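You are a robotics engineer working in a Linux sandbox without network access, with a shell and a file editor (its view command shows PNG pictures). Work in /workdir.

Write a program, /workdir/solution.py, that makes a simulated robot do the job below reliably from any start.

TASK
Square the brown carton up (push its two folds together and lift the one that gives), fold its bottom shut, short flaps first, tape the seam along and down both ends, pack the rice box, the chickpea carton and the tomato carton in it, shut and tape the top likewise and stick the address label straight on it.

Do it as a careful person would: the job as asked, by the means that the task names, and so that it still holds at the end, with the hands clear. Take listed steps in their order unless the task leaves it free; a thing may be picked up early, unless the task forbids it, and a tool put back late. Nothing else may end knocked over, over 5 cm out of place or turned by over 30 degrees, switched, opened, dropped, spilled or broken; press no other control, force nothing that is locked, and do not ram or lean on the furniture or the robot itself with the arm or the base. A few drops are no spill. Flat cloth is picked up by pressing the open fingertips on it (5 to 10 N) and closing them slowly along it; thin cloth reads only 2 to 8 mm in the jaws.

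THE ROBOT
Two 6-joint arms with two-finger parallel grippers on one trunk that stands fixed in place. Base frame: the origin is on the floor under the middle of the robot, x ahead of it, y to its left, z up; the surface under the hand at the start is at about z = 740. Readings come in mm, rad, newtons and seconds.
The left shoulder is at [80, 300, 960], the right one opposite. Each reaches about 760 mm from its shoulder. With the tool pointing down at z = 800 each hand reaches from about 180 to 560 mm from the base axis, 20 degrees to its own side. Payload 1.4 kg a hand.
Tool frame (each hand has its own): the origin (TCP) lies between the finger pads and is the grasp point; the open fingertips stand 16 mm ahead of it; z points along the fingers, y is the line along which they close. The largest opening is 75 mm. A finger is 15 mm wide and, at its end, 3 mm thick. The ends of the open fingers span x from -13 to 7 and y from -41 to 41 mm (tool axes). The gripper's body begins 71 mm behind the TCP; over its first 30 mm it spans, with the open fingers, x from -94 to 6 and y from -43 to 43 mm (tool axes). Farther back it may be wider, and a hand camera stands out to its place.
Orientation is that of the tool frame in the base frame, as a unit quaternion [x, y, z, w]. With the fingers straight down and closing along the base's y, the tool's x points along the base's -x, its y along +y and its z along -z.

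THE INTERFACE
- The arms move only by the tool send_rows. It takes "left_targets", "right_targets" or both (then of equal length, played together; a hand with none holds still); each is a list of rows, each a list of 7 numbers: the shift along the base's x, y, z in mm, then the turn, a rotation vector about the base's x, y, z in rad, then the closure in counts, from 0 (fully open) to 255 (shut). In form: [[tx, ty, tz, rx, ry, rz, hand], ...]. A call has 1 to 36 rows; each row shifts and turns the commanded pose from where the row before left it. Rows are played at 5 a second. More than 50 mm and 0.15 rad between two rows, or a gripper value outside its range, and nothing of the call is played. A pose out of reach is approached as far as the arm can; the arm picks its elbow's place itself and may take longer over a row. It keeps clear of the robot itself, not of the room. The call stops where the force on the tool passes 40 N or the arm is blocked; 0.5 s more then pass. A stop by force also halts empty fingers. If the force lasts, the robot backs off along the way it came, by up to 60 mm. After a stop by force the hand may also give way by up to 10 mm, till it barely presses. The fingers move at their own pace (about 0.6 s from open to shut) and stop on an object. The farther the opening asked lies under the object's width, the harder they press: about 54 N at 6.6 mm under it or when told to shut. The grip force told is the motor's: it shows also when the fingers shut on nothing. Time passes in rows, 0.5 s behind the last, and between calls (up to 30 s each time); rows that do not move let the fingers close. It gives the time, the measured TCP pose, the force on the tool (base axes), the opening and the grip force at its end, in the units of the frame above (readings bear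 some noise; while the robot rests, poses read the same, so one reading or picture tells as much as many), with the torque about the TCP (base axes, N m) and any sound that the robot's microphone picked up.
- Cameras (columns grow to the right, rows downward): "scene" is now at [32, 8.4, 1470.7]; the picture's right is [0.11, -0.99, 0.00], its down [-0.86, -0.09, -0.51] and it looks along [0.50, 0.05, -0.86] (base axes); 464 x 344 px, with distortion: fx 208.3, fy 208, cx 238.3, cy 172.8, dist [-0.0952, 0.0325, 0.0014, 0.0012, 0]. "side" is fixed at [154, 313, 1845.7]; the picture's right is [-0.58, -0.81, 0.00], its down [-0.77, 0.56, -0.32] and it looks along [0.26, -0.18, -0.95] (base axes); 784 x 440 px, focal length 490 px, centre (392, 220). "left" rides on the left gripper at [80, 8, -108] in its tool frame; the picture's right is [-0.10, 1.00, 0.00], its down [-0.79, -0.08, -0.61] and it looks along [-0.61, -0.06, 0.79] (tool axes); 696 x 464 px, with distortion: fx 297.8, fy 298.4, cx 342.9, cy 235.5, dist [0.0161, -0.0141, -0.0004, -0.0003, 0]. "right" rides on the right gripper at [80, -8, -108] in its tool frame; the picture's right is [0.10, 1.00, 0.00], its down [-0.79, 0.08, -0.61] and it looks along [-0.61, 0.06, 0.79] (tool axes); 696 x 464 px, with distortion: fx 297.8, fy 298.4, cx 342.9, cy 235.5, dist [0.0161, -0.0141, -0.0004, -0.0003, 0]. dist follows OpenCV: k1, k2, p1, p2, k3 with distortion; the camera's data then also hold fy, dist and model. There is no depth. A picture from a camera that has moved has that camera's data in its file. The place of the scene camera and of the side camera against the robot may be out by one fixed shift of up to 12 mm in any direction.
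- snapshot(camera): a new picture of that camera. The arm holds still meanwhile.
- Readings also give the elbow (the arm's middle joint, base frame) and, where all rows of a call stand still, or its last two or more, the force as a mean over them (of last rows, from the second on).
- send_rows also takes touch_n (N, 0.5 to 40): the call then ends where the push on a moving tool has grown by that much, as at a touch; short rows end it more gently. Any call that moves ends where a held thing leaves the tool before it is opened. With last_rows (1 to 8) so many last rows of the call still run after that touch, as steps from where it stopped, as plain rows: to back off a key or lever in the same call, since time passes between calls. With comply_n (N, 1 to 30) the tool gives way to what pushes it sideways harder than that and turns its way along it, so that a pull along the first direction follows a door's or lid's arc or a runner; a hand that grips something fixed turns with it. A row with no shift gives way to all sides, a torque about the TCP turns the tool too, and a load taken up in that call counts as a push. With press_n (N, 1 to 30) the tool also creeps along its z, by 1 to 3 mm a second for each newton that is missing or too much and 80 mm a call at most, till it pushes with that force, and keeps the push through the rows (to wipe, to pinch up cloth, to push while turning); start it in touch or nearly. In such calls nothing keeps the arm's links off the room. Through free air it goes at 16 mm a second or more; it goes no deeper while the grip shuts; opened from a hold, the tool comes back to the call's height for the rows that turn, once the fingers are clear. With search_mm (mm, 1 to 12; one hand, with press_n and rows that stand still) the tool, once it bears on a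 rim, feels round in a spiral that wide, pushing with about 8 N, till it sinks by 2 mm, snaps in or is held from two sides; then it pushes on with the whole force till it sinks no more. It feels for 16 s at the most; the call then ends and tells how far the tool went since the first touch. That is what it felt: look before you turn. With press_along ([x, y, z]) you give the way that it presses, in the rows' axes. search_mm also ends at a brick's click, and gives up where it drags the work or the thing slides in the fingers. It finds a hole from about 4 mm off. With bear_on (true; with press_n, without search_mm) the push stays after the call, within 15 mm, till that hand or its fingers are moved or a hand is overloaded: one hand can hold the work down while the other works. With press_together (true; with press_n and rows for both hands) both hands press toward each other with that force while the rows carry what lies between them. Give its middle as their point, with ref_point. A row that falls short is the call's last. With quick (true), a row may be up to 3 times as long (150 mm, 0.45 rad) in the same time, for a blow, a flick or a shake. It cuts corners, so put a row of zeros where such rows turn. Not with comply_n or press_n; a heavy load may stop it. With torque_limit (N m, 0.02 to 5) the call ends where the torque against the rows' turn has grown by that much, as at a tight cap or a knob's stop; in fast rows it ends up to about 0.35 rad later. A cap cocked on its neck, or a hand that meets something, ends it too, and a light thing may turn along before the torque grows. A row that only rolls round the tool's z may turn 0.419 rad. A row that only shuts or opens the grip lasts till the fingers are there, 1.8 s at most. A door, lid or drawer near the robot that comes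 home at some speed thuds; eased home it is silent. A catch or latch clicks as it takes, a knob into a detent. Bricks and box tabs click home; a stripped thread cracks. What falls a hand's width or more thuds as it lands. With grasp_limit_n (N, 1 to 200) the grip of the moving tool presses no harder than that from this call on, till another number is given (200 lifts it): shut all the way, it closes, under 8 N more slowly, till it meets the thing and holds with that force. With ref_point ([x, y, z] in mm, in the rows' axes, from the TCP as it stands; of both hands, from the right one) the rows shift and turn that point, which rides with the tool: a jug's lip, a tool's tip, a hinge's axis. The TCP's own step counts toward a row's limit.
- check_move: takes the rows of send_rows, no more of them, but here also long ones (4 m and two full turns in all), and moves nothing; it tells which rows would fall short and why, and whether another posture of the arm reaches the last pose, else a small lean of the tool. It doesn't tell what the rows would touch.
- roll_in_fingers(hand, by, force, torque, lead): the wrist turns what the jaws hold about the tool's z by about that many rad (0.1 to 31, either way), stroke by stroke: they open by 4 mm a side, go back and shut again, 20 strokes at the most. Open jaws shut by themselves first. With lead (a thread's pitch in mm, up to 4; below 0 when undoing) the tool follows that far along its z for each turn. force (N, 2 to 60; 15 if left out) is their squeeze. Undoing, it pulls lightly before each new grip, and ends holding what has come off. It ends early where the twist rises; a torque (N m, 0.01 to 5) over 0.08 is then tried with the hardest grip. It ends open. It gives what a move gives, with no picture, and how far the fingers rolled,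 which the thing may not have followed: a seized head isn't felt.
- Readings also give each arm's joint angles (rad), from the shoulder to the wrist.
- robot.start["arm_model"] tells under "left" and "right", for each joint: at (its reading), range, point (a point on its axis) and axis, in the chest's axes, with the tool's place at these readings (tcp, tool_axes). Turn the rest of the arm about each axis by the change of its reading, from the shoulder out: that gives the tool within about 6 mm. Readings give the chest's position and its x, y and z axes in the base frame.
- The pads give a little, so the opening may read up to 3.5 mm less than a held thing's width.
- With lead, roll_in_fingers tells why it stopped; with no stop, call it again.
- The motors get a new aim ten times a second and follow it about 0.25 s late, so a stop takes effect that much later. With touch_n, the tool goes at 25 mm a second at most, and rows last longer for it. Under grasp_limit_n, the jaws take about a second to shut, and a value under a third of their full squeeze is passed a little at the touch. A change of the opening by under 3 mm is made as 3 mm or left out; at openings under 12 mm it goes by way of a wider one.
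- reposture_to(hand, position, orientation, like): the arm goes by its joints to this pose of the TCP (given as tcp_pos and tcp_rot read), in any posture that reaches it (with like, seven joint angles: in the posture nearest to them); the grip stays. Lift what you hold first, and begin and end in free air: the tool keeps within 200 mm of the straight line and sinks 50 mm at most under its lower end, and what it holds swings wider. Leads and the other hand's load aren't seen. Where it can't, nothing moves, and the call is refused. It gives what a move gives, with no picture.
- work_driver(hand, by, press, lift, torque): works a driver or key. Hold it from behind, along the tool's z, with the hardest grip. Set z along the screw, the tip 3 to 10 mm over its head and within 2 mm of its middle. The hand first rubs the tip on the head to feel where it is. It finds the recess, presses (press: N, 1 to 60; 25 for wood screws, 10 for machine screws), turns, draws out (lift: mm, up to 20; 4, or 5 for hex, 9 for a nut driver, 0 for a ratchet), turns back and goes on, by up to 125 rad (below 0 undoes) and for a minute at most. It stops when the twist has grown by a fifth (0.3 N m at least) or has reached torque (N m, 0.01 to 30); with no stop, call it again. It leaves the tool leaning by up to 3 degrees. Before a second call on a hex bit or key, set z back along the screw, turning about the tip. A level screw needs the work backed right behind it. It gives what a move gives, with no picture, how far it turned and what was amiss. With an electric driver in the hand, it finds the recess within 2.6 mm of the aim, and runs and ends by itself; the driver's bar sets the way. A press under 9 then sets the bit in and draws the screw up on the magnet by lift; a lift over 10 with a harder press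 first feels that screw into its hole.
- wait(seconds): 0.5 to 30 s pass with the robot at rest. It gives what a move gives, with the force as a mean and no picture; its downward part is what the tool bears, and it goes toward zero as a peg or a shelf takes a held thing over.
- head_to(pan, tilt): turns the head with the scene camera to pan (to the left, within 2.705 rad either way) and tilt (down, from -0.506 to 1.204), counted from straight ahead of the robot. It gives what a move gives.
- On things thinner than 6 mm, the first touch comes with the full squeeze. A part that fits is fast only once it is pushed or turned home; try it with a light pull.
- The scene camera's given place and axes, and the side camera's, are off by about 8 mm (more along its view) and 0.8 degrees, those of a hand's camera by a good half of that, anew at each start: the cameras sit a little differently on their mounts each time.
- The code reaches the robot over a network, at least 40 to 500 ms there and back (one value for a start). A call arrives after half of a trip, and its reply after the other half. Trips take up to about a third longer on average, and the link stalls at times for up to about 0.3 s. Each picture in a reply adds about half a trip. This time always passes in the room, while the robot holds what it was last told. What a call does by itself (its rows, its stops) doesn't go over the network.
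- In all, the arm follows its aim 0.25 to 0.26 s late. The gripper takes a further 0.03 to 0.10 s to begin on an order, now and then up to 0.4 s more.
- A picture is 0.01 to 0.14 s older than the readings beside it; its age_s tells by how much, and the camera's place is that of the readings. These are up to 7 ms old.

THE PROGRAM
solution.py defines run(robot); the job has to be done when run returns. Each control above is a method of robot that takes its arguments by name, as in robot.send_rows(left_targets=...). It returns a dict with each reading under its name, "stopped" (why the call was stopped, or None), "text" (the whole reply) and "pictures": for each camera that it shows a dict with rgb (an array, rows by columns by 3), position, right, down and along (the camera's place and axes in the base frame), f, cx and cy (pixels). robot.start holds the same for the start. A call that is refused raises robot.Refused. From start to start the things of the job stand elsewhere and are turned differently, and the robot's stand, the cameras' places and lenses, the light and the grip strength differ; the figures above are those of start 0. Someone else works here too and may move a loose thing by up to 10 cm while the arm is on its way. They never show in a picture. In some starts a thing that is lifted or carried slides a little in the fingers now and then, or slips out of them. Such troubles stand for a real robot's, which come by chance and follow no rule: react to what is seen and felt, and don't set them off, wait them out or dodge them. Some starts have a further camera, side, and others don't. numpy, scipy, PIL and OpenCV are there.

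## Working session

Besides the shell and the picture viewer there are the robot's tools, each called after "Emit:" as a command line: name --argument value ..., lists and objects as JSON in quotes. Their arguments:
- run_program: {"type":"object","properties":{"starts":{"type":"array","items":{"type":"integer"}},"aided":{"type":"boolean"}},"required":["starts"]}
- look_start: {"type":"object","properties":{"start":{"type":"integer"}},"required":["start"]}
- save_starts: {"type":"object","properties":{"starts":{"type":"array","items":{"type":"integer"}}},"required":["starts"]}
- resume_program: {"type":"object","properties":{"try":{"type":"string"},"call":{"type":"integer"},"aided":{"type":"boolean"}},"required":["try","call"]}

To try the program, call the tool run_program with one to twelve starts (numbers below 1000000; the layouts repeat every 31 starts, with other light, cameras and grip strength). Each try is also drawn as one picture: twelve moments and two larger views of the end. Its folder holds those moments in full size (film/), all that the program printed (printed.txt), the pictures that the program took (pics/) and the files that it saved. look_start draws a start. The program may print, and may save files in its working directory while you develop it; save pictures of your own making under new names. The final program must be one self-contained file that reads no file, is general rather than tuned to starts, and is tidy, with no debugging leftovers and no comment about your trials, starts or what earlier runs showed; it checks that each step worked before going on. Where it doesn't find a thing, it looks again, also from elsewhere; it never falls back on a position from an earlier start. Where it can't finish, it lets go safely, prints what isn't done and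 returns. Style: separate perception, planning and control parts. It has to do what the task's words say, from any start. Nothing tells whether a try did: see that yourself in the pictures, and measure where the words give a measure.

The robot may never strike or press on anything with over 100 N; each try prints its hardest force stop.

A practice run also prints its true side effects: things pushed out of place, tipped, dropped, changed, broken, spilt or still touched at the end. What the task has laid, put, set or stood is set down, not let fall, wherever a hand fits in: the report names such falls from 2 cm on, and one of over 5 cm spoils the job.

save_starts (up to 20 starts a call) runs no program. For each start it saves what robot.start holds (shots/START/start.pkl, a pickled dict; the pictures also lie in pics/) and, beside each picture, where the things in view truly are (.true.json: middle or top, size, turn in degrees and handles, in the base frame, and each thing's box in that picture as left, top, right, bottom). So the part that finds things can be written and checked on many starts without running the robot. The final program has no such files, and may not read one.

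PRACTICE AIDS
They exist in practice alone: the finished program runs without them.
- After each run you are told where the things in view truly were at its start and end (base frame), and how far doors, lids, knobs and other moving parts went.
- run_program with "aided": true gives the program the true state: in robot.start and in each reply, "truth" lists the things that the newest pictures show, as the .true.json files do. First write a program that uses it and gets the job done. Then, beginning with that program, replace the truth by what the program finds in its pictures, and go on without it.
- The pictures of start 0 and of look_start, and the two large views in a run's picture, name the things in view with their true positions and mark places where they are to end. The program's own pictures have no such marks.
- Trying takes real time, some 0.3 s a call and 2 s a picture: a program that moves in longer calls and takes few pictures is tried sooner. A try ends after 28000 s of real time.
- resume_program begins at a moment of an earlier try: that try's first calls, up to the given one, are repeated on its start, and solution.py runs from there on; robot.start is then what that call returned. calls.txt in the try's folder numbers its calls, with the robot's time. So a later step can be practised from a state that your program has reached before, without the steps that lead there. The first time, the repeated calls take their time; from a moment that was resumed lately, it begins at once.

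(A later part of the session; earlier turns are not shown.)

```bash
cd /workdir; sed -n 330,640p src/15_plans.py
```

```text
        plans = Squaring(room.imagined(self.flat)), Standing(room.imagined(side), self.standing)
        lane = np.vstack([between(room.carton, self.flat, k).box.spheres() for k in (0, 0.5, 1)])
        feeder = [part.moved(room.poses[FEEDER]) for part in FEEDER_PARTS]
        self.fit = min(plans[0].fit, 1.3 * plans[1].fit, Creasing(room.imagined(self.standing), (-22, 90, 170)).fit,
                       clearance(lane, feeder) / 15 + 0.5, (xy[0] - room.edge - 70) / 20)
        sweeps = [spheres_at(hand, plans[0].sweep(hand), 0).reshape(-1, 4) for hand in HANDS] + [plans[1].spheres()]
        self.keep_clear = np.vstack([self.ZONE, lane, np.vstack(sweeps) + vec(0, 0, 0, 10)])


class Turning(Plan):
    """Where the carton stands bottom up, lies on its side and stands upright when it is turned over in two quarters."""
    PLACES = [(x, y) for y in (0, -30, -60, -90) for x in (455, 475, 435, 495, 515, 535)]

    def __init__(self, room, xy):
        x, y = xy
        self.side = room.carton.but(xy=xy, psi=90, tip=180)
        self.first = self.side.but(xy=(max(x - 45, room.edge + 80), y), tip=90)
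        self.upright = self.side.but(xy=(x - 15, y), tip=270)
        self.fit = (x - room.edge - 140) / 20
        for start, goal in ((self.first, self.side), (self.side, self.upright), (room.carton, self.first)):
            if self.fit > 0:
                self.fit = min(self.fit, Carrying(room.imagined(start), goal).fit)


# ---- flaps

def short_flap_path(hand, carton, angles, across=0.0):
    """A closed fingertip takes a short flap through these angles."""
    return [tool_at(along_seam(hand, carton, np.interp(angle, (40, 100, 145, 175, 186), (60, 40, 22, 4, -5)), 10 - across / 5),
                    carton.on_short_flap(SIDE[hand], angle, across, 60)) for angle in angles]


class Creasing(Plan):
    """Closed fingertips fold both short flaps in, from the first angle to the last."""
    HOME = (170, 186)  # folded right against the wall, a flap springs back to level

    def __init__(self, room, angles, right_across=0.0):
        self.paths = {"left": short_flap_path("left", room.carton, angles),
                      "right": short_flap_path("right", room.carton, angles, right_across)}
        self.fit = min(fitness(hand, self.paths[hand], 0, room.boxes("carton")) for hand in HANDS)


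class Spreading(Plan):
    """Closed fingertips bend both short flaps outward."""

    def __init__(self, room):
        c, self.carton, self.paths = room.carton, room.carton, {}
        for hand in HANDS:
            R = turn(c.ahead, -SIDE[hand] * 12) @ turn(c.left, -18) @ frame(-EZ, c.left)
            poses = [tool_at(R, c.on_short_flap(SIDE[hand], angle, 0, 62)) for angle in np.linspace(30, -80, 8)]
            self.paths[hand] = [raised(poses[0], 55)] + poses
        self.fit = min(fitness(hand, self.paths[hand], 0, room.boxes("carton")) for hand in HANDS)


class Bending(Plan):
    """The left fingers pinch the end of the near (away = -1) or far (away = 1) long flap and turn it about its hinge.
    Pushed instead, an upright flap would tip the light carton over."""
    opening, ANGLES, DEPTH, OUT = 56.0, (0, 25, 50, 76), 24.0, 58.0

    def __init__(self, room, away):
        self.carton, self.away, boxes = room.carton, away, room.boxes("carton")

        def score(choice):
            self.tilt, self.roll = choice
            return fitness("left", [self.at(a) for a in self.ANGLES] + [self.at(0, 55), self.at(Carton.BENT, 55)],
                           self.opening, boxes) - self.tilt / 300 + self.roll / 50

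        score(self.choose(itertools.product((0, 10, 20, 30), (1, -1)), score))
        self.paths = {"left": [self.at(0, 55), self.at(0)]}

    def at(self, angle, back=0.0):
        c = self.carton
        point = c.on_long_flap(self.away, angle, c.LENGTH / 2 - self.DEPTH + back, self.OUT)
        inward = unit(c.on_long_flap(self.away, angle, 0, 0) - c.on_long_flap(self.away, angle, 0, 1))
        return tool_at(frame_zx(inward * np.tan(np.radians(self.tilt)) - c.left, inward * self.roll), point)


class Folding(Plan):
    """The closed left fingertips push a long flap from an angle on till it is shut."""
    FORCE = 4.5

    def __init__(self, room, away, first=36, along=80, holding=None):
        """holding: where the right hand holds a short flap down meanwhile."""
        c = self.carton = room.carton
        self.away, self.angles = away, np.arange(first, 91, 18)
        points = [c.on_long_flap(away, a, along, np.interp(a, (0, 36, 90), (64, 62, 54))) for a in self.angles]
        points = [points[0] - unit(self.push(first)) * gap for gap in (45, 22)] + points + [points[-1] + EZ * 75]
        boxes, opposite = room.boxes("carton"), c.long_flap(-away, c.long[away < 0])

        def path(choice):
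            R = along_seam("left", c, choice[0], 0) @ turn(EX, -choice[1]) @ turn(EZ, choice[2])
            return [tool_at(R, point) for point in points]

        def score(choice):
            poses = path(choice)
            margin = reach("left", poses) / 0.3
            if margin <= 0:
                return margin
            s = spheres_at("left", poses, 0)
            palm = s[:, 2 * len(FINGER):]
            gaps = [clearance(s, boxes), clearance(s[2:], [opposite]), clearance(palm, [c.body()]),
                    *[clearance(palm[k], [c.long_flap(away, a)]) for k, a in enumerate(self.angles, 2)]]
            if holding:
                gaps.append(gap_between(s[:6], spheres_at("right", [holding], 0)).min() / 2)
            return min(1.0, margin, min(gaps) / 25) - 0.3 + 0.3 * poses[0][1][:, 2] @ unit(self.push((first + 90) / 2))

        poses = path(self.choose(itertools.product((15, 30, 45, 58), (-15, 0, 15, 30, 45), (-90, -45, 0, 45, 90)), score))
        self.paths = {"left": poses[:2]}
        self.arc = [pose + ([(self.push(a), TIP)],) for a, pose in zip(self.angles, poses[2:])]

    def push(self, angle):
        return (-self.carton.ahead * self.away * np.cos(np.radians(angle)) - EZ * np.sin(np.radians(angle))) * self.FORCE

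    def against(self, pose, force):
        """Waypoints at which the right fingertips, bearing down at a pose, take up the push."""
        return [pose + ([(-self.push(a) * vec(1, 1, 0) - EZ * force, TIP)],) for a in self.angles]


def long_flap_fit(room, away):
    """How well a long flap can be bent and then pushed shut where the carton stands."""
    bent = room.imagined(room.carton.but(long=(Carton.FOLDED, Carton.BENT)))
    return min(Bending(room, away).fit, 1.5 * Folding(bent, away).fit)


class Closing(Plan):
    """A place where both long flaps can be shut and taped."""

    def __init__(self, room):
        self.carton = room.carton
        self.fit = min(long_flap_fit(room, -1), long_flap_fit(room, 1))
        if self.fit > 0:
            self.fit = min(self.fit, Taping(room).fit)


# ---- packing

class Packing(Plan):
    """An item's way over a spread short flap and down to its place near the right end, where the left flap misses it."""
    PLACES = {RICE: (1, 0), CHICKPEA: (-1, 0), TOMATO: (0, 42)}  # the side of the carton, and the height of what lies below
    ALONG, ACROSS, TILT = -33.0, 42.0, 13.0

    def __init__(self, room, name):
        _, self.grasp, *self.choice = self.choose(
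            self.options(room, name), lambda o: min(o[0], grasp_fitness(room, name, room.poses[name], o[1])))

    @classmethod
    def options(cls, room, name):
        """For each grasp: its score in the carton, the grasp, the same with the item's ends not told apart, and a pitch."""
        for lean, back in itertools.product((8, 14, 20, 26), (-15, 0, 12)):
            grasp = grasp_from_above((-back, 0, room.sizes[name][2] / 2 - 11), lean)
            fit, pitch = max((cls.inside(room, name, grasp, pitch) - pitch / 1000, pitch) for pitch in (0, 10, 20, 30))
            yield from ((fit, turned(grasp, yaw), grasp, pitch) for yaw in (0, 180))

    @classmethod
    def way(cls, room, name, grasp, pitch):
        """The tool's poses; near a wall the item tilts so that the hand stays clear."""
        c, side, (away, floor) = room.carton, SIDE[HAND_FOR[name]], cls.PLACES[name]
        poses, over = [], 180 - floor
        for along, across, height, nose in ((side * 190, 0, over, pitch), (side * 50, 0, over - 15, pitch),
                                            (cls.ALONG, 0.5, 70, pitch / 2), (cls.ALONG, 1, 45, 0), (cls.ALONG, 1, 0, 0)):
            R = turn(c.left, -cls.TILT * across * away) @ turn(EZ, heading(-side * c.left)) @ turn(EY, -nose)
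            low = np.min(room.parts(name)[0].corners() @ R[2])
            poses.append(compose((c.point(along, across * away * cls.ACROSS, TABLE + 2 * c.BOARD + floor + height - low), R), grasp))
        return poses

    @classmethod
    def inside(cls, room, name, grasp, pitch):
        hand, way = HAND_FOR[name], cls.way(room, name, grasp, pitch)
        spheres, shell = spheres_at(hand, way, 56), room.carton.shell()
        gaps = clearance(spheres[:3], shell), clearance(spheres[3:], shell[1:3] + shell[4:])
        return min(1.0, reach(hand, way) / 0.25, min(gaps) / 15)


class Filling(Plan):
    """A place where the upright carton can be packed and shut."""
    PLACES = [((x, 0), 90) for x in (420, 435, 450, 470)]

    def __init__(self, room):
        c = self.carton = room.carton
        spread = room.imagined(c.but(short=c.SPREAD))
        self.fit = min(Spreading(room).fit, long_flap_fit(room, 1),
                       *[max(option[0] for option in Packing.options(spread, name)) - 0.1 for name in ITEMS])


def turned(pose, yaw):
    return compose((np.zeros(3), turn(EZ, yaw)), pose)


# ---- tape and label

class Taping(Plan):
    """The gun's roller goes up the right wall, along the seam and down the left wall; the left hand steadies the carton."""
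    WALL, TAIL, FIRST_NOSE = Carton.END + ROLLER_RADIUS, 50.0, -18.0
    RIGHT_WALL, TOP, LEFT_WALL = (7.0, 0), (0, 9.0), (-7.0, 0)  # the roller's push to the left and down
    PLACES = [((462, -112), 95.5), ((480, -100), 98), ((490, -90), 100)]
    ROLLER_IN_TOOL = compose(inverse(TAPING_GRASP), (ROLLER, np.eye(3)))[0]
    USUAL_OFFSET = (0.0, 0.0, 10.0)  # where the readings put the roller less where it is: along, across, up

    def __init__(self, room):
        self.room, self.carton = room, room.carton
        self.offset = vec(*self.USUAL_OFFSET)
        self.gun = room.spheres(GUN, inverse(TAPING_GRASP))
        self.ahead = self.choose((0, 30, 60, 90), lambda c: min(1, reach("right", [self.beside(-35, c)]) / 0.15) - c / 1000)
        self.level, self.hold = self.beyond_gun()
        self.stops = [(-40, 0), (-40, 58), (15, 58), (62, (58 + self.level) / 2), (Carton.END - 14, self.level)]  # along, nose
        first = [self.at(-self.WALL - 20, height, self.FIRST_NOSE) for height in (-self.TAIL, 25)]
        top = [self.at(along, ROLLER_RADIUS, nose) for along, nose in self.stops]
        self.fit = min(self.fit, fitness("right", first + top, 24, room.boxes("carton", GUN), self.gun),
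                       reach("left", [self.on_seam(80, 56), self.on_seam(0, 40)]) / 0.2)

    def at(self, along, height, nose, press=(0, 0)):
        """A waypoint by the roller's place, the nose's angle from straight down, and the push to the left and down."""
        c = self.carton
        u = -EZ * np.cos(np.radians(nose)) - c.left * np.sin(np.radians(nose))
        R = np.column_stack([u, np.cross(-c.ahead, u), -c.ahead])
        gun = tool_at(R, c.point(*(vec(along, 0, c.rim + height) + self.offset)), ROLLER)
        return compose(gun, TAPING_GRASP) + ([(c.left * press[0] - EZ * press[1], self.ROLLER_IN_TOOL)],)

    def beside(self, height, ahead=None):
        """The waypoint with the roller at a height over the table, to the right of the carton."""
        p, R, _ = self.at(-self.WALL - 75, TABLE + ROLLER_RADIUS + height - self.carton.rim, self.FIRST_NOSE)
        return p + self.carton.ahead * (self.ahead if ahead is None else ahead), R

    def roller(self, tool):
        """Where the roller is at a pose of the tool: along, across, up."""
        return self.carton.offsets(tool[0] + tool[1] @ self.ROLLER_IN_TOOL) - self.offset

    def off(self, tool):
        """The tool's pose with the gun drawn away from the carton, wherever it was."""
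        along, _, height = self.roller(tool)
        return tool[0] + self.carton.left * (40 * np.sign(along) if height < 0 else -30) + EZ * 110, tool[1]

    def on_seam(self, height, tilt):
        """The open left fingers, one on each long flap."""
        c = self.carton
        return tool_at(along_seam("left", c, tilt, 0), c.point(50, 0, c.rim + height))

    def bracing(self, pose):
        """The waypoint at which the left fingertips hold the carton against the roller on the left wall."""
        return pose + ([(self.carton.left * 4 - EZ * 18, TIP)],)

    def beyond_gun(self):
        """The nose's angle at the last corner, and the left fingertips on the far flap with the arm passing over the gun."""
        c, guns = self.carton, {}
        for level in (100, 94, 88, 82, 76):
            last = [self.at(Carton.END - 10, 25, level), self.at(self.WALL + 10, 14, level - 3),
                    self.at(self.WALL + 10, -self.TAIL - 5, level - 13)]
            aimed = ARM["right"].pushing(*self.at(self.WALL, -self.TAIL, level - 13, self.LEFT_WALL))
            guns[level] = (spheres_at("right", last, 24, self.gun), spheres_at("right", [aimed], 24)[0],
                           fitness("right", last, 24, self.room.boxes("carton", GUN), self.gun))

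        def pose(along, swing, lean, roll):
            point = c.point(along, 55, c.rim)
            return tool_at(turn(EZ, swing) @ leaning("left", point, lean) @ turn(EZ, roll), point)

        def score(choice):
            (gun, right, fit), hold = guns[choice[0]], pose(*choice[1:])
            fit = min(fit, reach("left", [hold, raised(hold, 35)]) / 0.25)
            if fit <= 0:
                return fit
            s, left = spheres_at("left", [hold, ARM["left"].pushing(*self.bracing(hold))], 0)
            return min(fit, clearance(s[2 * len(FINGER):], [c.body()]) / 20, (gap_between(s, gun).min() - 10) / 45,
                       (gap_between(left, right) - 25) / 45, gap_between(whole_arm("left", left), whole_arm("right", right)) / 40)

        choice = self.choose(itertools.product(guns, (-40, -10, 20), (-20, 0), (25, 32, 39, 46), (45, 90)), score)
        self.choice = choice  # DEV
        return choice[0], pose(*choice[1:])


class Labelling(Plan):
    """The left hand pinches the label's free end and lays it on the near half of the top; the right one presses it down."""
    ACROSS, PITCH, DEPTH = -36.0, 30.0, 15.0

    def __init__(self, room):
        c = self.carton = room.carton
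        self.place = c.point(0, self.ACROSS, c.rim), turn(EZ, heading(-c.ahead))

        def score(choice):
            self.pitch, self.roll = choice
            taking = [self.taking(room.poses[FEEDER], *at) for at in ((0, 0), (0, 70), (60, 30))]
            return min(fitness("left", taking, 30, room.boxes(FEEDER)),
                       fitness("left", [self.laying(5), self.laying(90)], 0, room.boxes("carton"))) - self.pitch / 300

        score(self.choose(itertools.product((10, 20, 30, 40), (1, -1)), score))

    def pinch(self, pitch):
        """The left tool in the label's frame."""
        return tool_at(turn(EX, -pitch) @ frame(EY, EZ * self.roll), EY * (self.DEPTH - LABEL[1] / 2))

    def taking(self, label, back=0.0, height=0.0):
        p, R = compose(label, self.pinch(self.pitch))
        return p - label[1][:, 1] * back + EZ * height, R

    def laying(self, height, back=0.0):
        p, R = compose(self.place, self.pinch(self.PITCH))
        return p + EZ * height + self.carton.left * back, R

    def pressing(self, along, across):
        c = self.carton
        return tool_at(along_seam("right", c, 30, 10), c.point(along, self.ACROSS + across, c.rim))


REST = {h: (vec(230, SIDE[h] * 520, 990), turn(EZ, SIDE[h] * 50) @ frame(vec(0.3, 0, -1), EY)) for h in HANDS}
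```

```bash
cd /workdir; cat src/14_eyes.py; cat src/12_things.py
```

```text
# ---------------------------------------------------------------- perception: finding the things

# The cameras are checked on the robot itself: on its top, and on the end of a finger (tool frame, y from its pad).
PLATFORM = Box((45, 0, 892), (224, 816, 0)).corners()[::2]
FINGER_END = np.array([(5.4, 0, 16), (-2.7, 0, 16), (5.4, 2.6, 16), (-26, 0, -10), (6, 7.6, -10), (6, 0, -10)])
COLOUR_OF = {RICE: "orange", CHICKPEA: "yellow", TOMATO: "red"}
STRIPE = 9.0  # an item's face is pale along one edge


def appearance(name, pose, size):
    """Pairs of a colour and the solids that show it, each hiding those before it; the last is the sharpest."""
    def box(centre, measures):
        return Box(centre, measures).moved(pose).corners()

    if name == GUN:
        roll = compose(pose, (GUN_PARTS[1].centre, np.eye(3)))
        return [("orange", [disc(roll[0], 55, roll[1], 48)]),
                ("red", [box((-89, -16.7, 0), (128, 23, 34)), disc(roll[0] + 26 * roll[1][:, 2], 37, roll[1])])]
    if name == FEEDER:
        return [("dark", [box((0, 26, -39), (106, 108, 72))]), ("white", [box((0, 0, 0), LABEL + (0,))[::2]])]
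    return [(COLOUR_OF[name], [box((0, 0, 0), size)])]


def layers_of(name, pose, size, evidence):
    """The same with the evidence for each colour; an item also has to stand out from what is around it."""
    layers = [(evidence[colour], solids) for colour, solids in appearance(name, pose, size)]
    if name in ITEMS:
        return [(-layers[0][0], [Box((0, 0, 0), size + vec(44, 44, 0)).moved(pose).corners()])] + layers
    return layers


def evidence_for(name, colours, rim):
    if name in ITEMS:
        return {COLOUR_OF[name]: colours.filled(COLOUR_OF[name], rim, rim)}
    if name == FEEDER:
        return {"dark": colours["dark"], "white": colours.filled("white", rim + 3)}
    return {colour: colours.filled(colour, 3) for colour in ("orange", "red")}


def placed(x):
    """A pose from x, y, heading and height, and from two tilts if they are given."""
    return vec(x[0], x[1], x[3]), turn(EZ, x[2]) @ pose_of([0, 0, 0, *x[4:], 0, 0, 0])[1]


def parameters(pose):
    return vec(pose[0][0], pose[0][1], heading(pose[1][:, 0]), pose[0][2])


class Eyes:
    """Looks with the head's camera and the hands' ones, and tells the room what it finds."""
    TILT = 1.1

    def __init__(self, hands, room):
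        self.hands, self.room = hands, room
        self.mounts, self.greys, self.pan = {}, {}, None
        self.brown = None  # where the scene camera sees the carton's colour without the carton

    def scene(self, pan=0.0):
        if pan != self.pan:
            self.hands.robot.head_to(pan=pan, tilt=self.TILT)
            self.count()  # DEV
            self.pan = pan
        picture = self.hands.picture("scene")
        if "scene" not in self.mounts:
            self.check_head(View(picture, 1.0))
        view = View(picture, 1.0, self.mounts["scene"])
        return view, Colours(view, view.covered(self.arms(), 10), self.greys["scene"])

    def hand_view(self, hand):
        view = View(self.hands.picture(hand), 0.6, self.mounts[hand])
        return view, Colours(view, self.behind_fingers(view, hand), self.greys[hand])

    def behind_fingers(self, view, hand):
        return view.covered(self.hands.spheres(hand)[:2 * len(FINGER) + 12], 1)

    def arms(self):
        """Spheres that fill both arms down to their feet."""
        feet = [np.append(ARM[hand].base + EZ * height, 45) for hand in HANDS for height in (-40, 70)]
        return np.vstack([whole_arm(hand, self.hands.spheres(hand)) for hand in HANDS] + feet)

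    # ---- the first look

    def survey(self):
        self.mounts.pop("scene", None)
        view, colours = self.scene()
        self.room.edge = self.table_edge(view, colours)
        self.room.carton = self.flat_carton(view, colours)
        self.room.poses.clear()
        for name in (GUN, FEEDER, *ITEMS):
            self.find(name, (view, colours))
        things = self.room.carton.solids() + [solid for name in self.room.poses for solid in self.solids(name)]
        before_table = view.on_level(view.pixels(), TABLE)[..., 0] < self.room.edge + 6
        brown = (colours["card"] > -0.2) & colours.known & (cv2.dilate(view.mask(things), np.ones((9, 9))) == 0)
        self.brown = before_table | (cv2.dilate(brown.astype(np.uint8), np.ones((3, 3))) > 0)

    def check_head(self, view):
        warm, hidden = view.rgb @ vec(1.5, 0, -1), view.covered(self.arms(), 0) | ~view.inside
        evidence = (1.7 - warm / np.median(warm[~hidden & (view.mask([PLATFORM]) > 0)])) * ~hidden
        self.calibrate("scene", view, hidden, evidence, [PLATFORM], (7, 7, 10, 0.6, 0.6, 0.6))

    def check_hand(self, hand):
        view, (p, R) = View(self.hands.picture(hand), 0.6), self.hands.pose(hand)
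        ends = [(FINGER_END + EY * self.hands.opening(hand) / 2) * vec(1, side, 1) @ R.T + p for side in (1, -1)]
        self.calibrate(hand, view, self.behind_fingers(view, hand) | ~view.inside, -1.2 * np.log(view.rgb.sum(2) + 20),
                       ends, (4, 4, 5, 0.45, 0.45, 0.45))

    def calibrate(self, camera, view, hidden, evidence, solids, leeway):
        """Finds how a camera sits on its mount, and how it shows the grey table."""
        def shown(error):
            p, R = compose(compose(view.told, inverse(pose_of(error))), inverse(view.told))
            return [solid @ R.T + p for solid in solids]

        mount, found = snap(view, evidence.astype(np.float32), shown, np.zeros(6), leeway, 13)
        print('   mount', camera, mount, round(found, 2))  # DEV
        pixels = view.rgb[(view.mask([Box((520, 0, TABLE), (300, 900, 0)).corners()]) > 0) & ~hidden]
        warm = (pixels[:, 0] - pixels[:, 2]) / (pixels[:, 0] + pixels[:, 2] + 10)
        pixels = pixels[warm < np.percentile(warm, 10) + 0.08]
        self.greys[camera] = np.median(pixels[pixels[:, 1] > 0.7 * np.median(pixels[:, 1])], 0)
        self.mounts[camera] = mount if found > 0.25 else np.zeros(6)

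    @staticmethod
    def table_edge(view, colours):
        share = np.mean(view.sample(colours["grey"], grid((206, -400, TABLE), 2 * EX, 4 * EY, 140, 200)) > 0, 1)
        return 206.0 + 2 * np.argmax(np.minimum(share[:-12], share[12:]) > 0.15)

    def flat_carton(self, view, colours):
        card, grey = colours["card"], colours["grey"]

        def look(x):
            carton = Carton(x[:2], x[2], flat=True)
            return [(grey, [Box(carton.box.centre, 2 * carton.box.half + (50, 50, 0), x[2]).corners()]), (card, carton.solids())]

        _, mean, x = search(view, look, [(450, 80, psi) for psi in range(50, 135, 8)], 70)
        x, found = snap(view, card, lambda x: look(x)[1][1], x, (20, 20, 5), 7)
        print('   flat carton', x, round(mean, 2), round(found, 2))  # DEV
        if mean < 0.4 or found < 0.35:
            raise Failure("the flat carton is not to be seen")
        return Carton(x[:2], x[2], flat=True)

    # ---- loose things

    def solids(self, name):
        return [solid for _, solids in appearance(name, self.room.poses[name], self.room.sizes.get(name)) for solid in solids]

    def on_table(self, name, sight=None):
        """Looks for a thing all over the table; the head turns if it does not show straight ahead."""
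        aside = 0.6 * SIDE[HAND_FOR.get(name, "left")]
        return any(self.locate(name, *(sight if sight and not pan else self.scene(pan))) for pan in (0.0, aside, -aside))

    def find(self, name, sight=None):
        if not self.on_table(name, sight):
            raise Failure("the %s is not to be seen" % name)

    def locate(self, name, view, colours):
        room, size = self.room, self.room.sizes.get(name)
        height = TABLE + (GUN_HEIGHT if name == GUN else FEEDER_HEIGHT if name == FEEDER else size[2] / 2)
        others = [solid for other in (GUN, FEEDER) if other != name and other in room.poses for solid in self.solids(other)]
        free = (view.mask(others + (room.carton.solids() if room.carton_in_way else [])) == 0) \
            & (np.abs(view.on_level(view.pixels(), height)[..., 0] - room.edge - 250) < 310)
        evidence = {colour: image * free for colour, image in evidence_for(name, colours, 2).items()}

        def look(x):
            return layers_of(name, placed(x), size, evidence)

        turns = range(-175, 180 if name == GUN else 0, 10)
        x = search(view, look, [(450, y, yaw, height) for y in (-450, 0, 450) for yaw in turns], 90)[2]
        _, mean, x = search(view, look, [x + vec(0, 0, yaw, 0) for yaw in range(-12, 13, 3)], 6)
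        x, _ = snap(view, look(x)[-1][0], lambda x: look(x)[-1][1], x, (10, 10, 4, 0.01), 3)
        self.told(name, x, mean, size)  # DEV
        outline = np.vstack([solid for _, solids in look(x)[-2 + (name in ITEMS):] for solid in solids])
        if mean < {GUN: 0.3, FEEDER: 0.45}.get(name, 0.55) or not view.shows(outline):
            return False
        if name in ITEMS and name in room.poses:
            before = heading(room.poses[name][1][:, 0])
            x[2] = before + wrap(x[2] - before, 180)
        room.poses[name] = placed(x)
        return True

    def close_up(self, hand, name):
        """A thing's pose as the hand's readings would have it, or None if it is not about where it was thought to be."""
        view, colours = self.hand_view(hand)
        size, evidence, guess = self.room.sizes.get(name), evidence_for(name, colours, 10), parameters(self.room.poses[name])
        _, mean, x = search(view, lambda x: layers_of(name, placed(x), size, evidence),
                            [guess + vec(0, 0, yaw, 0) for yaw in (-12, -6, 0, 6, 12)], 40)
        if name in ITEMS:
            size, evidence = size - STRIPE * EY, {COLOUR_OF[name]: colours.filled(COLOUR_OF[name], 5)}
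        evidence = layers_of(name, placed(x), size, evidence)[-1][0]

        def solids(x):
            return appearance(name, placed(x), size)[-1][1]

        x, found = snap(view, evidence, solids, np.append(x, (0, 0)), (12, 12, 6, 2 if name == GUN else 6, 1.5, 1.5), 15)
        p, R = placed(x)
        if name in ITEMS:
            pale = [np.median(view.sample(view.rgb, grid(p + R @ (size * vec(-0.3, side / 2, 0.5) + side * 3 * EY), R[:, 0] * 2,
                                                          R[:, 1] * side, 30, 4))[..., 2]) for side in (1, -1)]
            p = p + R[:, 1] * STRIPE / 2 * np.sign(pale[0] - pale[1])
        self.told(name, np.concatenate([p[:2], x[2:]]), mean, found)  # DEV
        if mean < 0.3 or found < 0.3 or np.linalg.norm(x[:2] - guess[:2]) > 35:
            return None
        return p, turn(EZ, x[2])

    def share(self, hand, colour, solid):
        """How much of a solid shows a colour, and not in deep shade, to a hand's camera."""
        view, colours = self.hand_view(hand)
        mask = view.mask([solid])
        return np.sum((colours.filled(colour, 5) > 0) * (colours["dark"] < -0.3) * mask) / max(mask.sum(), 1)

    # ---- the carton

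    def card(self, view, colours):
        things = view.mask([solid for name in self.room.poses for solid in self.solids(name)])
        return colours["card"] * (~self.brown & (things == 0))

    def fit_carton(self, view, evidence, carton, reach=45, again=2):
        """The carton where it shows best near its expected place: the evidence for it, whether it is plain, and the carton."""
        def at(x):
            return carton.but(xy=x[:2], psi=x[2], skew=x[3])

        def solids(x):
            return at(x).solids()

        skews = (0,) if not carton.limp else (8, 22) if carton.tip == 0 else (-12, 0, 12)
        guesses = [(*carton.centre[:2], carton.psi + yaw * reach / 45, skew) for yaw in (0, -9, 9, -20, 20) for skew in skews]
        x = search(view, lambda x: [(evidence, solids(x))], guesses, reach)[2]
        x, found = snap(view, evidence, solids, x, (10, 10, 4, 15), 6)
        score, mean, _ = slide(view, [(evidence, solids(x))], 0)
        self.told_carton(at(x), x, score, mean, found)  # DEV
        if abs(x[2] - carton.psi) > 14 and again:
            return self.fit_carton(view, evidence, at(x), reach, again - 1)
        return score, mean > 0.45 and found > 0.35, at(x)

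    def face(self, view, corner, along, across):
        """A strip of a face of the carton: how bright it is, and how much warmer its middle is than its sides."""
        r, _, b = np.moveaxis(view.sample(view.rgb, grid(corner, along / 54, across / 40, 55, 41)) / self.greys["scene"], -1, 0)
        warm = (r - b) / (r + b + 0.08)
        return np.median(r[:, :12]), warm[:, 17:24].mean(1) - np.median(warm[:, [0, 1, 39, 40]])

    def right_way_up(self, view, c):
        """An open top is dark, and the tape shows on the face where it is."""
        if c.flat or c.short:
            return True
        depth, corner = np.ptp(c.box.corners() @ c.ahead), c.box.centre * vec(1, 1, 0) - c.left * 80 + EZ * c.box.corners()[:, 2].max()
        light, top = self.face(view, corner - c.ahead * 65, c.left * 160, c.ahead * 130)
        near = self.face(view, corner - c.ahead * depth / 2 - EZ * 25, c.left * 160, -EZ * 127)[1]
        print('     faces', c.tip, round(light, 2), round(np.median(top), 2), round(np.median(near), 2))  # DEV
        return (light < 0.96) == c.open and (np.median(near) > 0.11) == (c.tip == 360) and \
            (np.median(top) > 0.13) == ((c.tip, c.shut) in ((90, 1), (270, 2)))

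    def find_carton(self, *states):
        """Finds the carton in the likeliest of these states. Gives the number of that one, or None if it does not show."""
        view, colours = self.scene()
        evidence = self.card(view, colours)
        fits = [self.fit_carton(view, evidence, state) for state in states or [self.room.carton]]
        best = int(np.argmax([score * (1 + (len(fits) > 1 and self.right_way_up(view, carton))) for score, _, carton in fits]))
        if not fits[best][1]:
            return None
        self.room.carton = fits[best][2]
        return best

    def carton_moved(self):
        """Whether the carton, which the arms may hide in part, is clearly elsewhere than it was seen before."""
        view, colours = self.scene()
        evidence, before = self.card(view, colours), self.room.carton
        there = self.fit_carton(view, evidence, before, 0)
        score, _, now = self.fit_carton(view, evidence, before)
        return now.distance(before) > 14 and (score > there[0] + 0.05 * abs(score) or there[1] and there[2].distance(before) > 14)

    def find_roller(self, carton, centre):
        """How far along the seam and ahead of it the gun's roller is, by the black end that it turns to the camera."""
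        view = self.scene()[0]

        def arc(radius, angles):
            return [(carton.left * np.sin(a) - EZ * np.cos(a)) * radius - carton.ahead * 25 for a in np.radians(angles)]

        places = grid(centre - carton.left * 24 - carton.ahead * 30, carton.left * 1.5, carton.ahead * 1.5, 33, 41)
        light = np.log(view.rgb[..., 0] + 8)
        black, beside = ([view.sample(light, places + d) for d in points] for points in (
            arc(6, (-70, -25, 25, 70)), arc(21, (-60, -30, 0, 30, 60))))
        contrast = cv2.GaussianBlur(np.mean(beside, 0) - np.mean(black, 0), (5, 5), 0) * (1 - 0.25 * np.linspace(-1, 1, 41) ** 2)
        best = np.unravel_index(np.argmax(contrast), contrast.shape)
        self.told_roller(carton, places[best], contrast[best])  # DEV
        return carton.offsets(places[best])[:2] if contrast[best] > 0.5 else None

    def taped_share(self):
        """How much of the upper seam has tape on both its sides."""
        view, c = self.scene()[0], self.room.carton
        share = np.mean(self.face(view, c.point(-108, -60, c.rim), c.left * 216, c.ahead * 120)[1] > 0.13)
        print('   taped', round(share, 2))  # DEV
        return share

    def find_label(self):
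        """The label's offsets on the carton's top and its angle to the seam, or None if it is not there."""
        view, colours = self.scene()
        c, white = self.room.carton, colours.filled("white", 5)

        def solids(x):
            return appearance(FEEDER, placed([*x, c.rim]), None)[-1][1]

        white = np.where(view.mask(c.solids()) > 0, white, -1).astype(np.float32)
        _, mean, x = search(view, lambda x: [(white, solids(x))], [(*c.centre[:2], c.psi + yaw) for yaw in range(0, 180, 10)], 30)
        x, _ = snap(view, white, solids, x, (10, 10, 6), 3)
        found = np.append(c.offsets(np.append(x[:2], 0))[:2], wrap(x[2] - c.psi - 90, 180))
        print('   label', found, round(mean, 2))  # DEV
        return found if mean > 0.4 else None


# ---------------------------------------------------------------- planning: the things of the job

RICE, CHICKPEA, TOMATO, GUN, FEEDER = "rice box", "chickpea carton", "tomato carton", "tape gun", "label feeder"
ITEMS = {RICE: (135, 56, 40), CHICKPEA: (125, 56, 42), TOMATO: (95, 54, 38)}
HAND_FOR = {RICE: "left", CHICKPEA: "left", TOMATO: "right", GUN: "right"}

# The gun's frame, as it lies: x to its nose, z up, the origin in the middle of its outline.
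GUN_PARTS = [Box((-89, -17, 0), (128, 26, 36)), Box((36, 7.5, 0), (104, 104, 58)), Box((112, -30, 0), (82, 62, 58))]
GUN_HEIGHT, GUN_WEIGHT, GUN_MASS_CENTRE = 29.0, 4.4, vec(20, 0, 0)
ROLLER, ROLLER_RADIUS = vec(141.5, -50.5, 0), 12.0

# The feeder in the frame of the label that lies on it: y away from the label's free end.
LABEL = (76.0, 114.0)
FEEDER_HEIGHT = 75.0
FEEDER_PARTS = [Box((0, 26, -37.5), (120, 118, 75)), Box((0, 0, 0), LABEL + (3,))]


class Carton:
    """The carton's measures and where it is. Its frame: x along the seams, y from its top to its bottom."""
    LENGTH, WIDTH, BOARD, FLAP = 240.0, 170.0, 3.5, 85.0
    SHORT_HINGE, LONG_HINGE, END = 47.0, 50.5, 123.5

    SPREAD, CREASED, BENT, FOLDED = -38.0, 92.0, 40.0, 50.0  # the angles to which flaps spring back

    def __init__(self, xy, psi, tip=0, flat=False, shut=0, short=0.0, long=(0.0, 0.0), skew=0.0):
        """psi: heading of its x. tip: 0, 180 or 360 on a side, 90 bottom up, 270 upright. shut: how many ends are taped.
        short, long: how far the upper flaps are folded in, of the long ones the near one first.
        skew: how far the end walls are out of square, as they can be till a flap is folded."""
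        self.psi, self.tip, self.flat, self.shut, self.short, self.long = psi, tip, flat, shut, short, long
        self.limp = not (flat or shut or short)
        self.skew = skew * self.limp
        self.folded, self.open = min(long) > 0, (tip, shut) in ((90, 0), (270, 1))
        self.left = turn(EZ, psi)[:, 0]
        self.ahead = np.cross(self.left, EZ)
        self.axes = turn(EZ, psi) @ turn(EX, tip)
        flaps = [self.BOARD / 2 if shut > k else 68.0 if self.folded and shut == k else self.FLAP for k in (0, 1)]
        bottom, top = self.LONG_HINGE + vec(*flaps)
        if flat:
            self.local = Box((-self.WIDTH / 2, 0, 0), (self.LENGTH + self.WIDTH, bottom + top, 14))
        else:
            self.local = Box((0, (bottom - top) / 2, 0),
                             (self.LENGTH + 2 * self.BOARD, bottom + top, self.WIDTH + 2 * self.BOARD))
        self.centre = vec(xy[0], xy[1], TABLE - np.min(self.local.corners() @ self.axes[2]))
        self.pose = self.centre, self.axes
        self.box = self.local.moved(self.pose)
        self.rim = self.centre[2] + self.LONG_HINGE + self.BOARD / 2  # the upper face when it stands shut

    def but(self, **changes):
        return Carton(**{**dict(xy=self.centre, psi=self.psi, tip=self.tip, flat=self.flat, shut=self.shut,
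                                short=self.short, long=self.long, skew=self.skew), **changes})

    def taped(self):
        return self.but(shut=1 if self.tip == 90 else 2, short=0.0, long=(0.0, 0.0))

    def untaped(self):
        return self.but(shut=0 if self.tip == 90 else 1, short=self.CREASED, long=(self.FOLDED,) * 2)

    def other_ways_up(self):
        return [self.but(tip=tip) for tip in ((90, 180, 270, 360) if self.shut else (0, 90)) if tip != self.tip]

    def with_long_flap(self, away, angle):
        return self.but(long=(self.long[0], angle) if away > 0 else (angle, self.long[1]))

    def distance(self, other):
        """How far a corner lies at most from that of the carton in another place."""
        return np.linalg.norm(self.box.corners() - other.box.corners(), axis=1).max()

    def point(self, left, ahead, height):
        """A point by its offsets from the carton's middle and its height in the base frame."""
        return self.centre * vec(1, 1, 0) + self.left * left + self.ahead * ahead + EZ * height

    def offsets(self, point):
        """How far a point lies to the left of the middle of the upper face, ahead of it and over it."""
        d = point - self.point(0, 0, self.rim)
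        return vec(d @ self.left, d @ self.ahead, d[2])

    def parts(self):
        overhang = Box(self.box.centre - self.left * self.overhang(self.WIDTH), 2 * self.box.half, self.box.axes)
        return [self.box] + [overhang] * (self.tip == 0) + [self.short_flap(side, self.short) for side in (1, -1) if self.short < 0]

    def overhang(self, height):
        """How far it leans out to the right at a height, while it lies on its side."""
        return max(height * np.sin(np.radians(self.skew)), 0.0) * (self.tip == 0)

    def solids(self):
        """The corners of its convex parts."""
        if self.flat:
            return [Box(self.point(-self.WIDTH / 2, 0, TABLE + 4), (2 * self.local.half[0] + 3, 2 * self.local.half[1], 8), self.psi).corners()]
        if self.open and not self.limp:
            flaps = [self.short_flap(side, self.short) for side in (1, -1)] + list(map(self.long_flap, (-1, 1), self.long))
            return [part.corners() for part in [self.body()] + flaps]
        corners = self.local.corners()
        corners = corners + (corners[:, 2:] + self.local.half[2] * (self.tip == 0)) * (turn(EY, -self.skew) @ EZ - EZ)
        return [corners @ self.axes.T + self.centre]

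    def body(self):
        """All of the standing carton that is below its upper flaps."""
        height = self.rim - TABLE
        return Box(self.point(0, 0, TABLE + height / 2), 2 * self.local.half * vec(1, 0, 0) + vec(0, self.WIDTH + 7, height), self.psi)

    def inside(self):
        return Box(self.point(0, 0, TABLE + 30), (self.LENGTH, self.WIDTH, 50), self.psi)

    def on_long_flap(self, away, angle, along, out):
        """A point of the upper far (away = 1) or near (away = -1) long flap when that is folded in by the angle."""
        up = EZ * np.cos(np.radians(angle)) - self.ahead * away * np.sin(np.radians(angle))
        return self.point(along, away * self.WIDTH / 2, self.rim - self.BOARD / 2) + up * out

    def on_short_flap(self, side, angle, across, out):
        """A point of the upper left (side = 1) or right (side = -1) short flap when that is folded in by the angle."""
        up = EZ * np.cos(np.radians(angle)) - self.left * side * np.sin(np.radians(angle))
        return self.point(side * self.LENGTH / 2, across, self.rim - 1.5 * self.BOARD) + up * out

    def short_flap(self, side, angle):
        return Box(self.on_short_flap(side, angle, 0, self.FLAP / 2), (self.BOARD, self.WIDTH, self.FLAP),
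                   turn(self.ahead, side * angle) @ turn(EZ, self.psi))

    def shell(self):
        """The walls and the flaps of the open carton."""
        height = 2 * self.LONG_HINGE
        return [part for k in (1, -1) for part in (
            Box(self.point(0, k * (self.WIDTH + self.BOARD) / 2, self.centre[2] + self.FLAP / 2),
                (self.LENGTH, self.BOARD, height + self.FLAP), self.psi),
            Box(self.point(k * (self.LENGTH + self.BOARD) / 2, 0, self.centre[2]), (self.BOARD, self.WIDTH, height), self.psi),
            self.short_flap(k, self.short))]

    def long_flap(self, away, angle):
        return Box(self.on_long_flap(away, angle, 0, self.FLAP / 2), (self.LENGTH, self.BOARD, self.FLAP),
                   turn(self.left, -away * angle) @ turn(EZ, self.psi))


class Room:
    """Where everything is believed to be."""
    FIXED = [Box((800, 0, TABLE - 100), (1200, 2400, 200)), Box((0, 0, 850), (320, 830, 84)),
             Box((0, 0, 1200), (70, 70, 700)), Box((60, 300, 930), (110, 110, 130)), Box((60, -300, 930), (110, 110, 130))]

    def __init__(self):
        self.poses = {}
        self.sizes = dict(ITEMS)  # length, width and height as each item lies
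        self.carton = None
        self.edge = 250.0  # the table's front

    def imagined(self, carton, *without):
        """The room as it would be with that carton and without the named things."""
        room = copy.copy(self)
        room.carton, room.poses = carton, {name: pose for name, pose in self.poses.items() if name not in without}
        return room

    @property
    def carton_in_way(self):
        return self.carton is not None and not self.carton.flat

    def parts(self, name):
        return {GUN: GUN_PARTS, FEEDER: FEEDER_PARTS}.get(name) or [Box((0, 0, 0), self.sizes[name])]

    def boxes(self, *without):
        """The obstacles but for the named ones."""
        found = [part.moved(pose) for name, pose in self.poses.items() if name not in without for part in self.parts(name)]
        if "carton" not in without:
            found += self.carton.parts() if self.carton else [Box((600, 0, TABLE), (800, 1600, 160))]
        back = Box((self.edge + 600, -50, TABLE + 200), (400, 560, 400))
        return found + [back] + self.FIXED[("table" in without):]

    def lay_on_side(self, name):
        length, width, height = self.sizes[name]
        self.sizes[name], self.poses[name] = (length, height, width), raised(self.poses[name], (width - height) / 2)

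    def spheres(self, name, pose):
        return np.vstack([part.moved(pose).spheres() for part in self.parts(name)])
```

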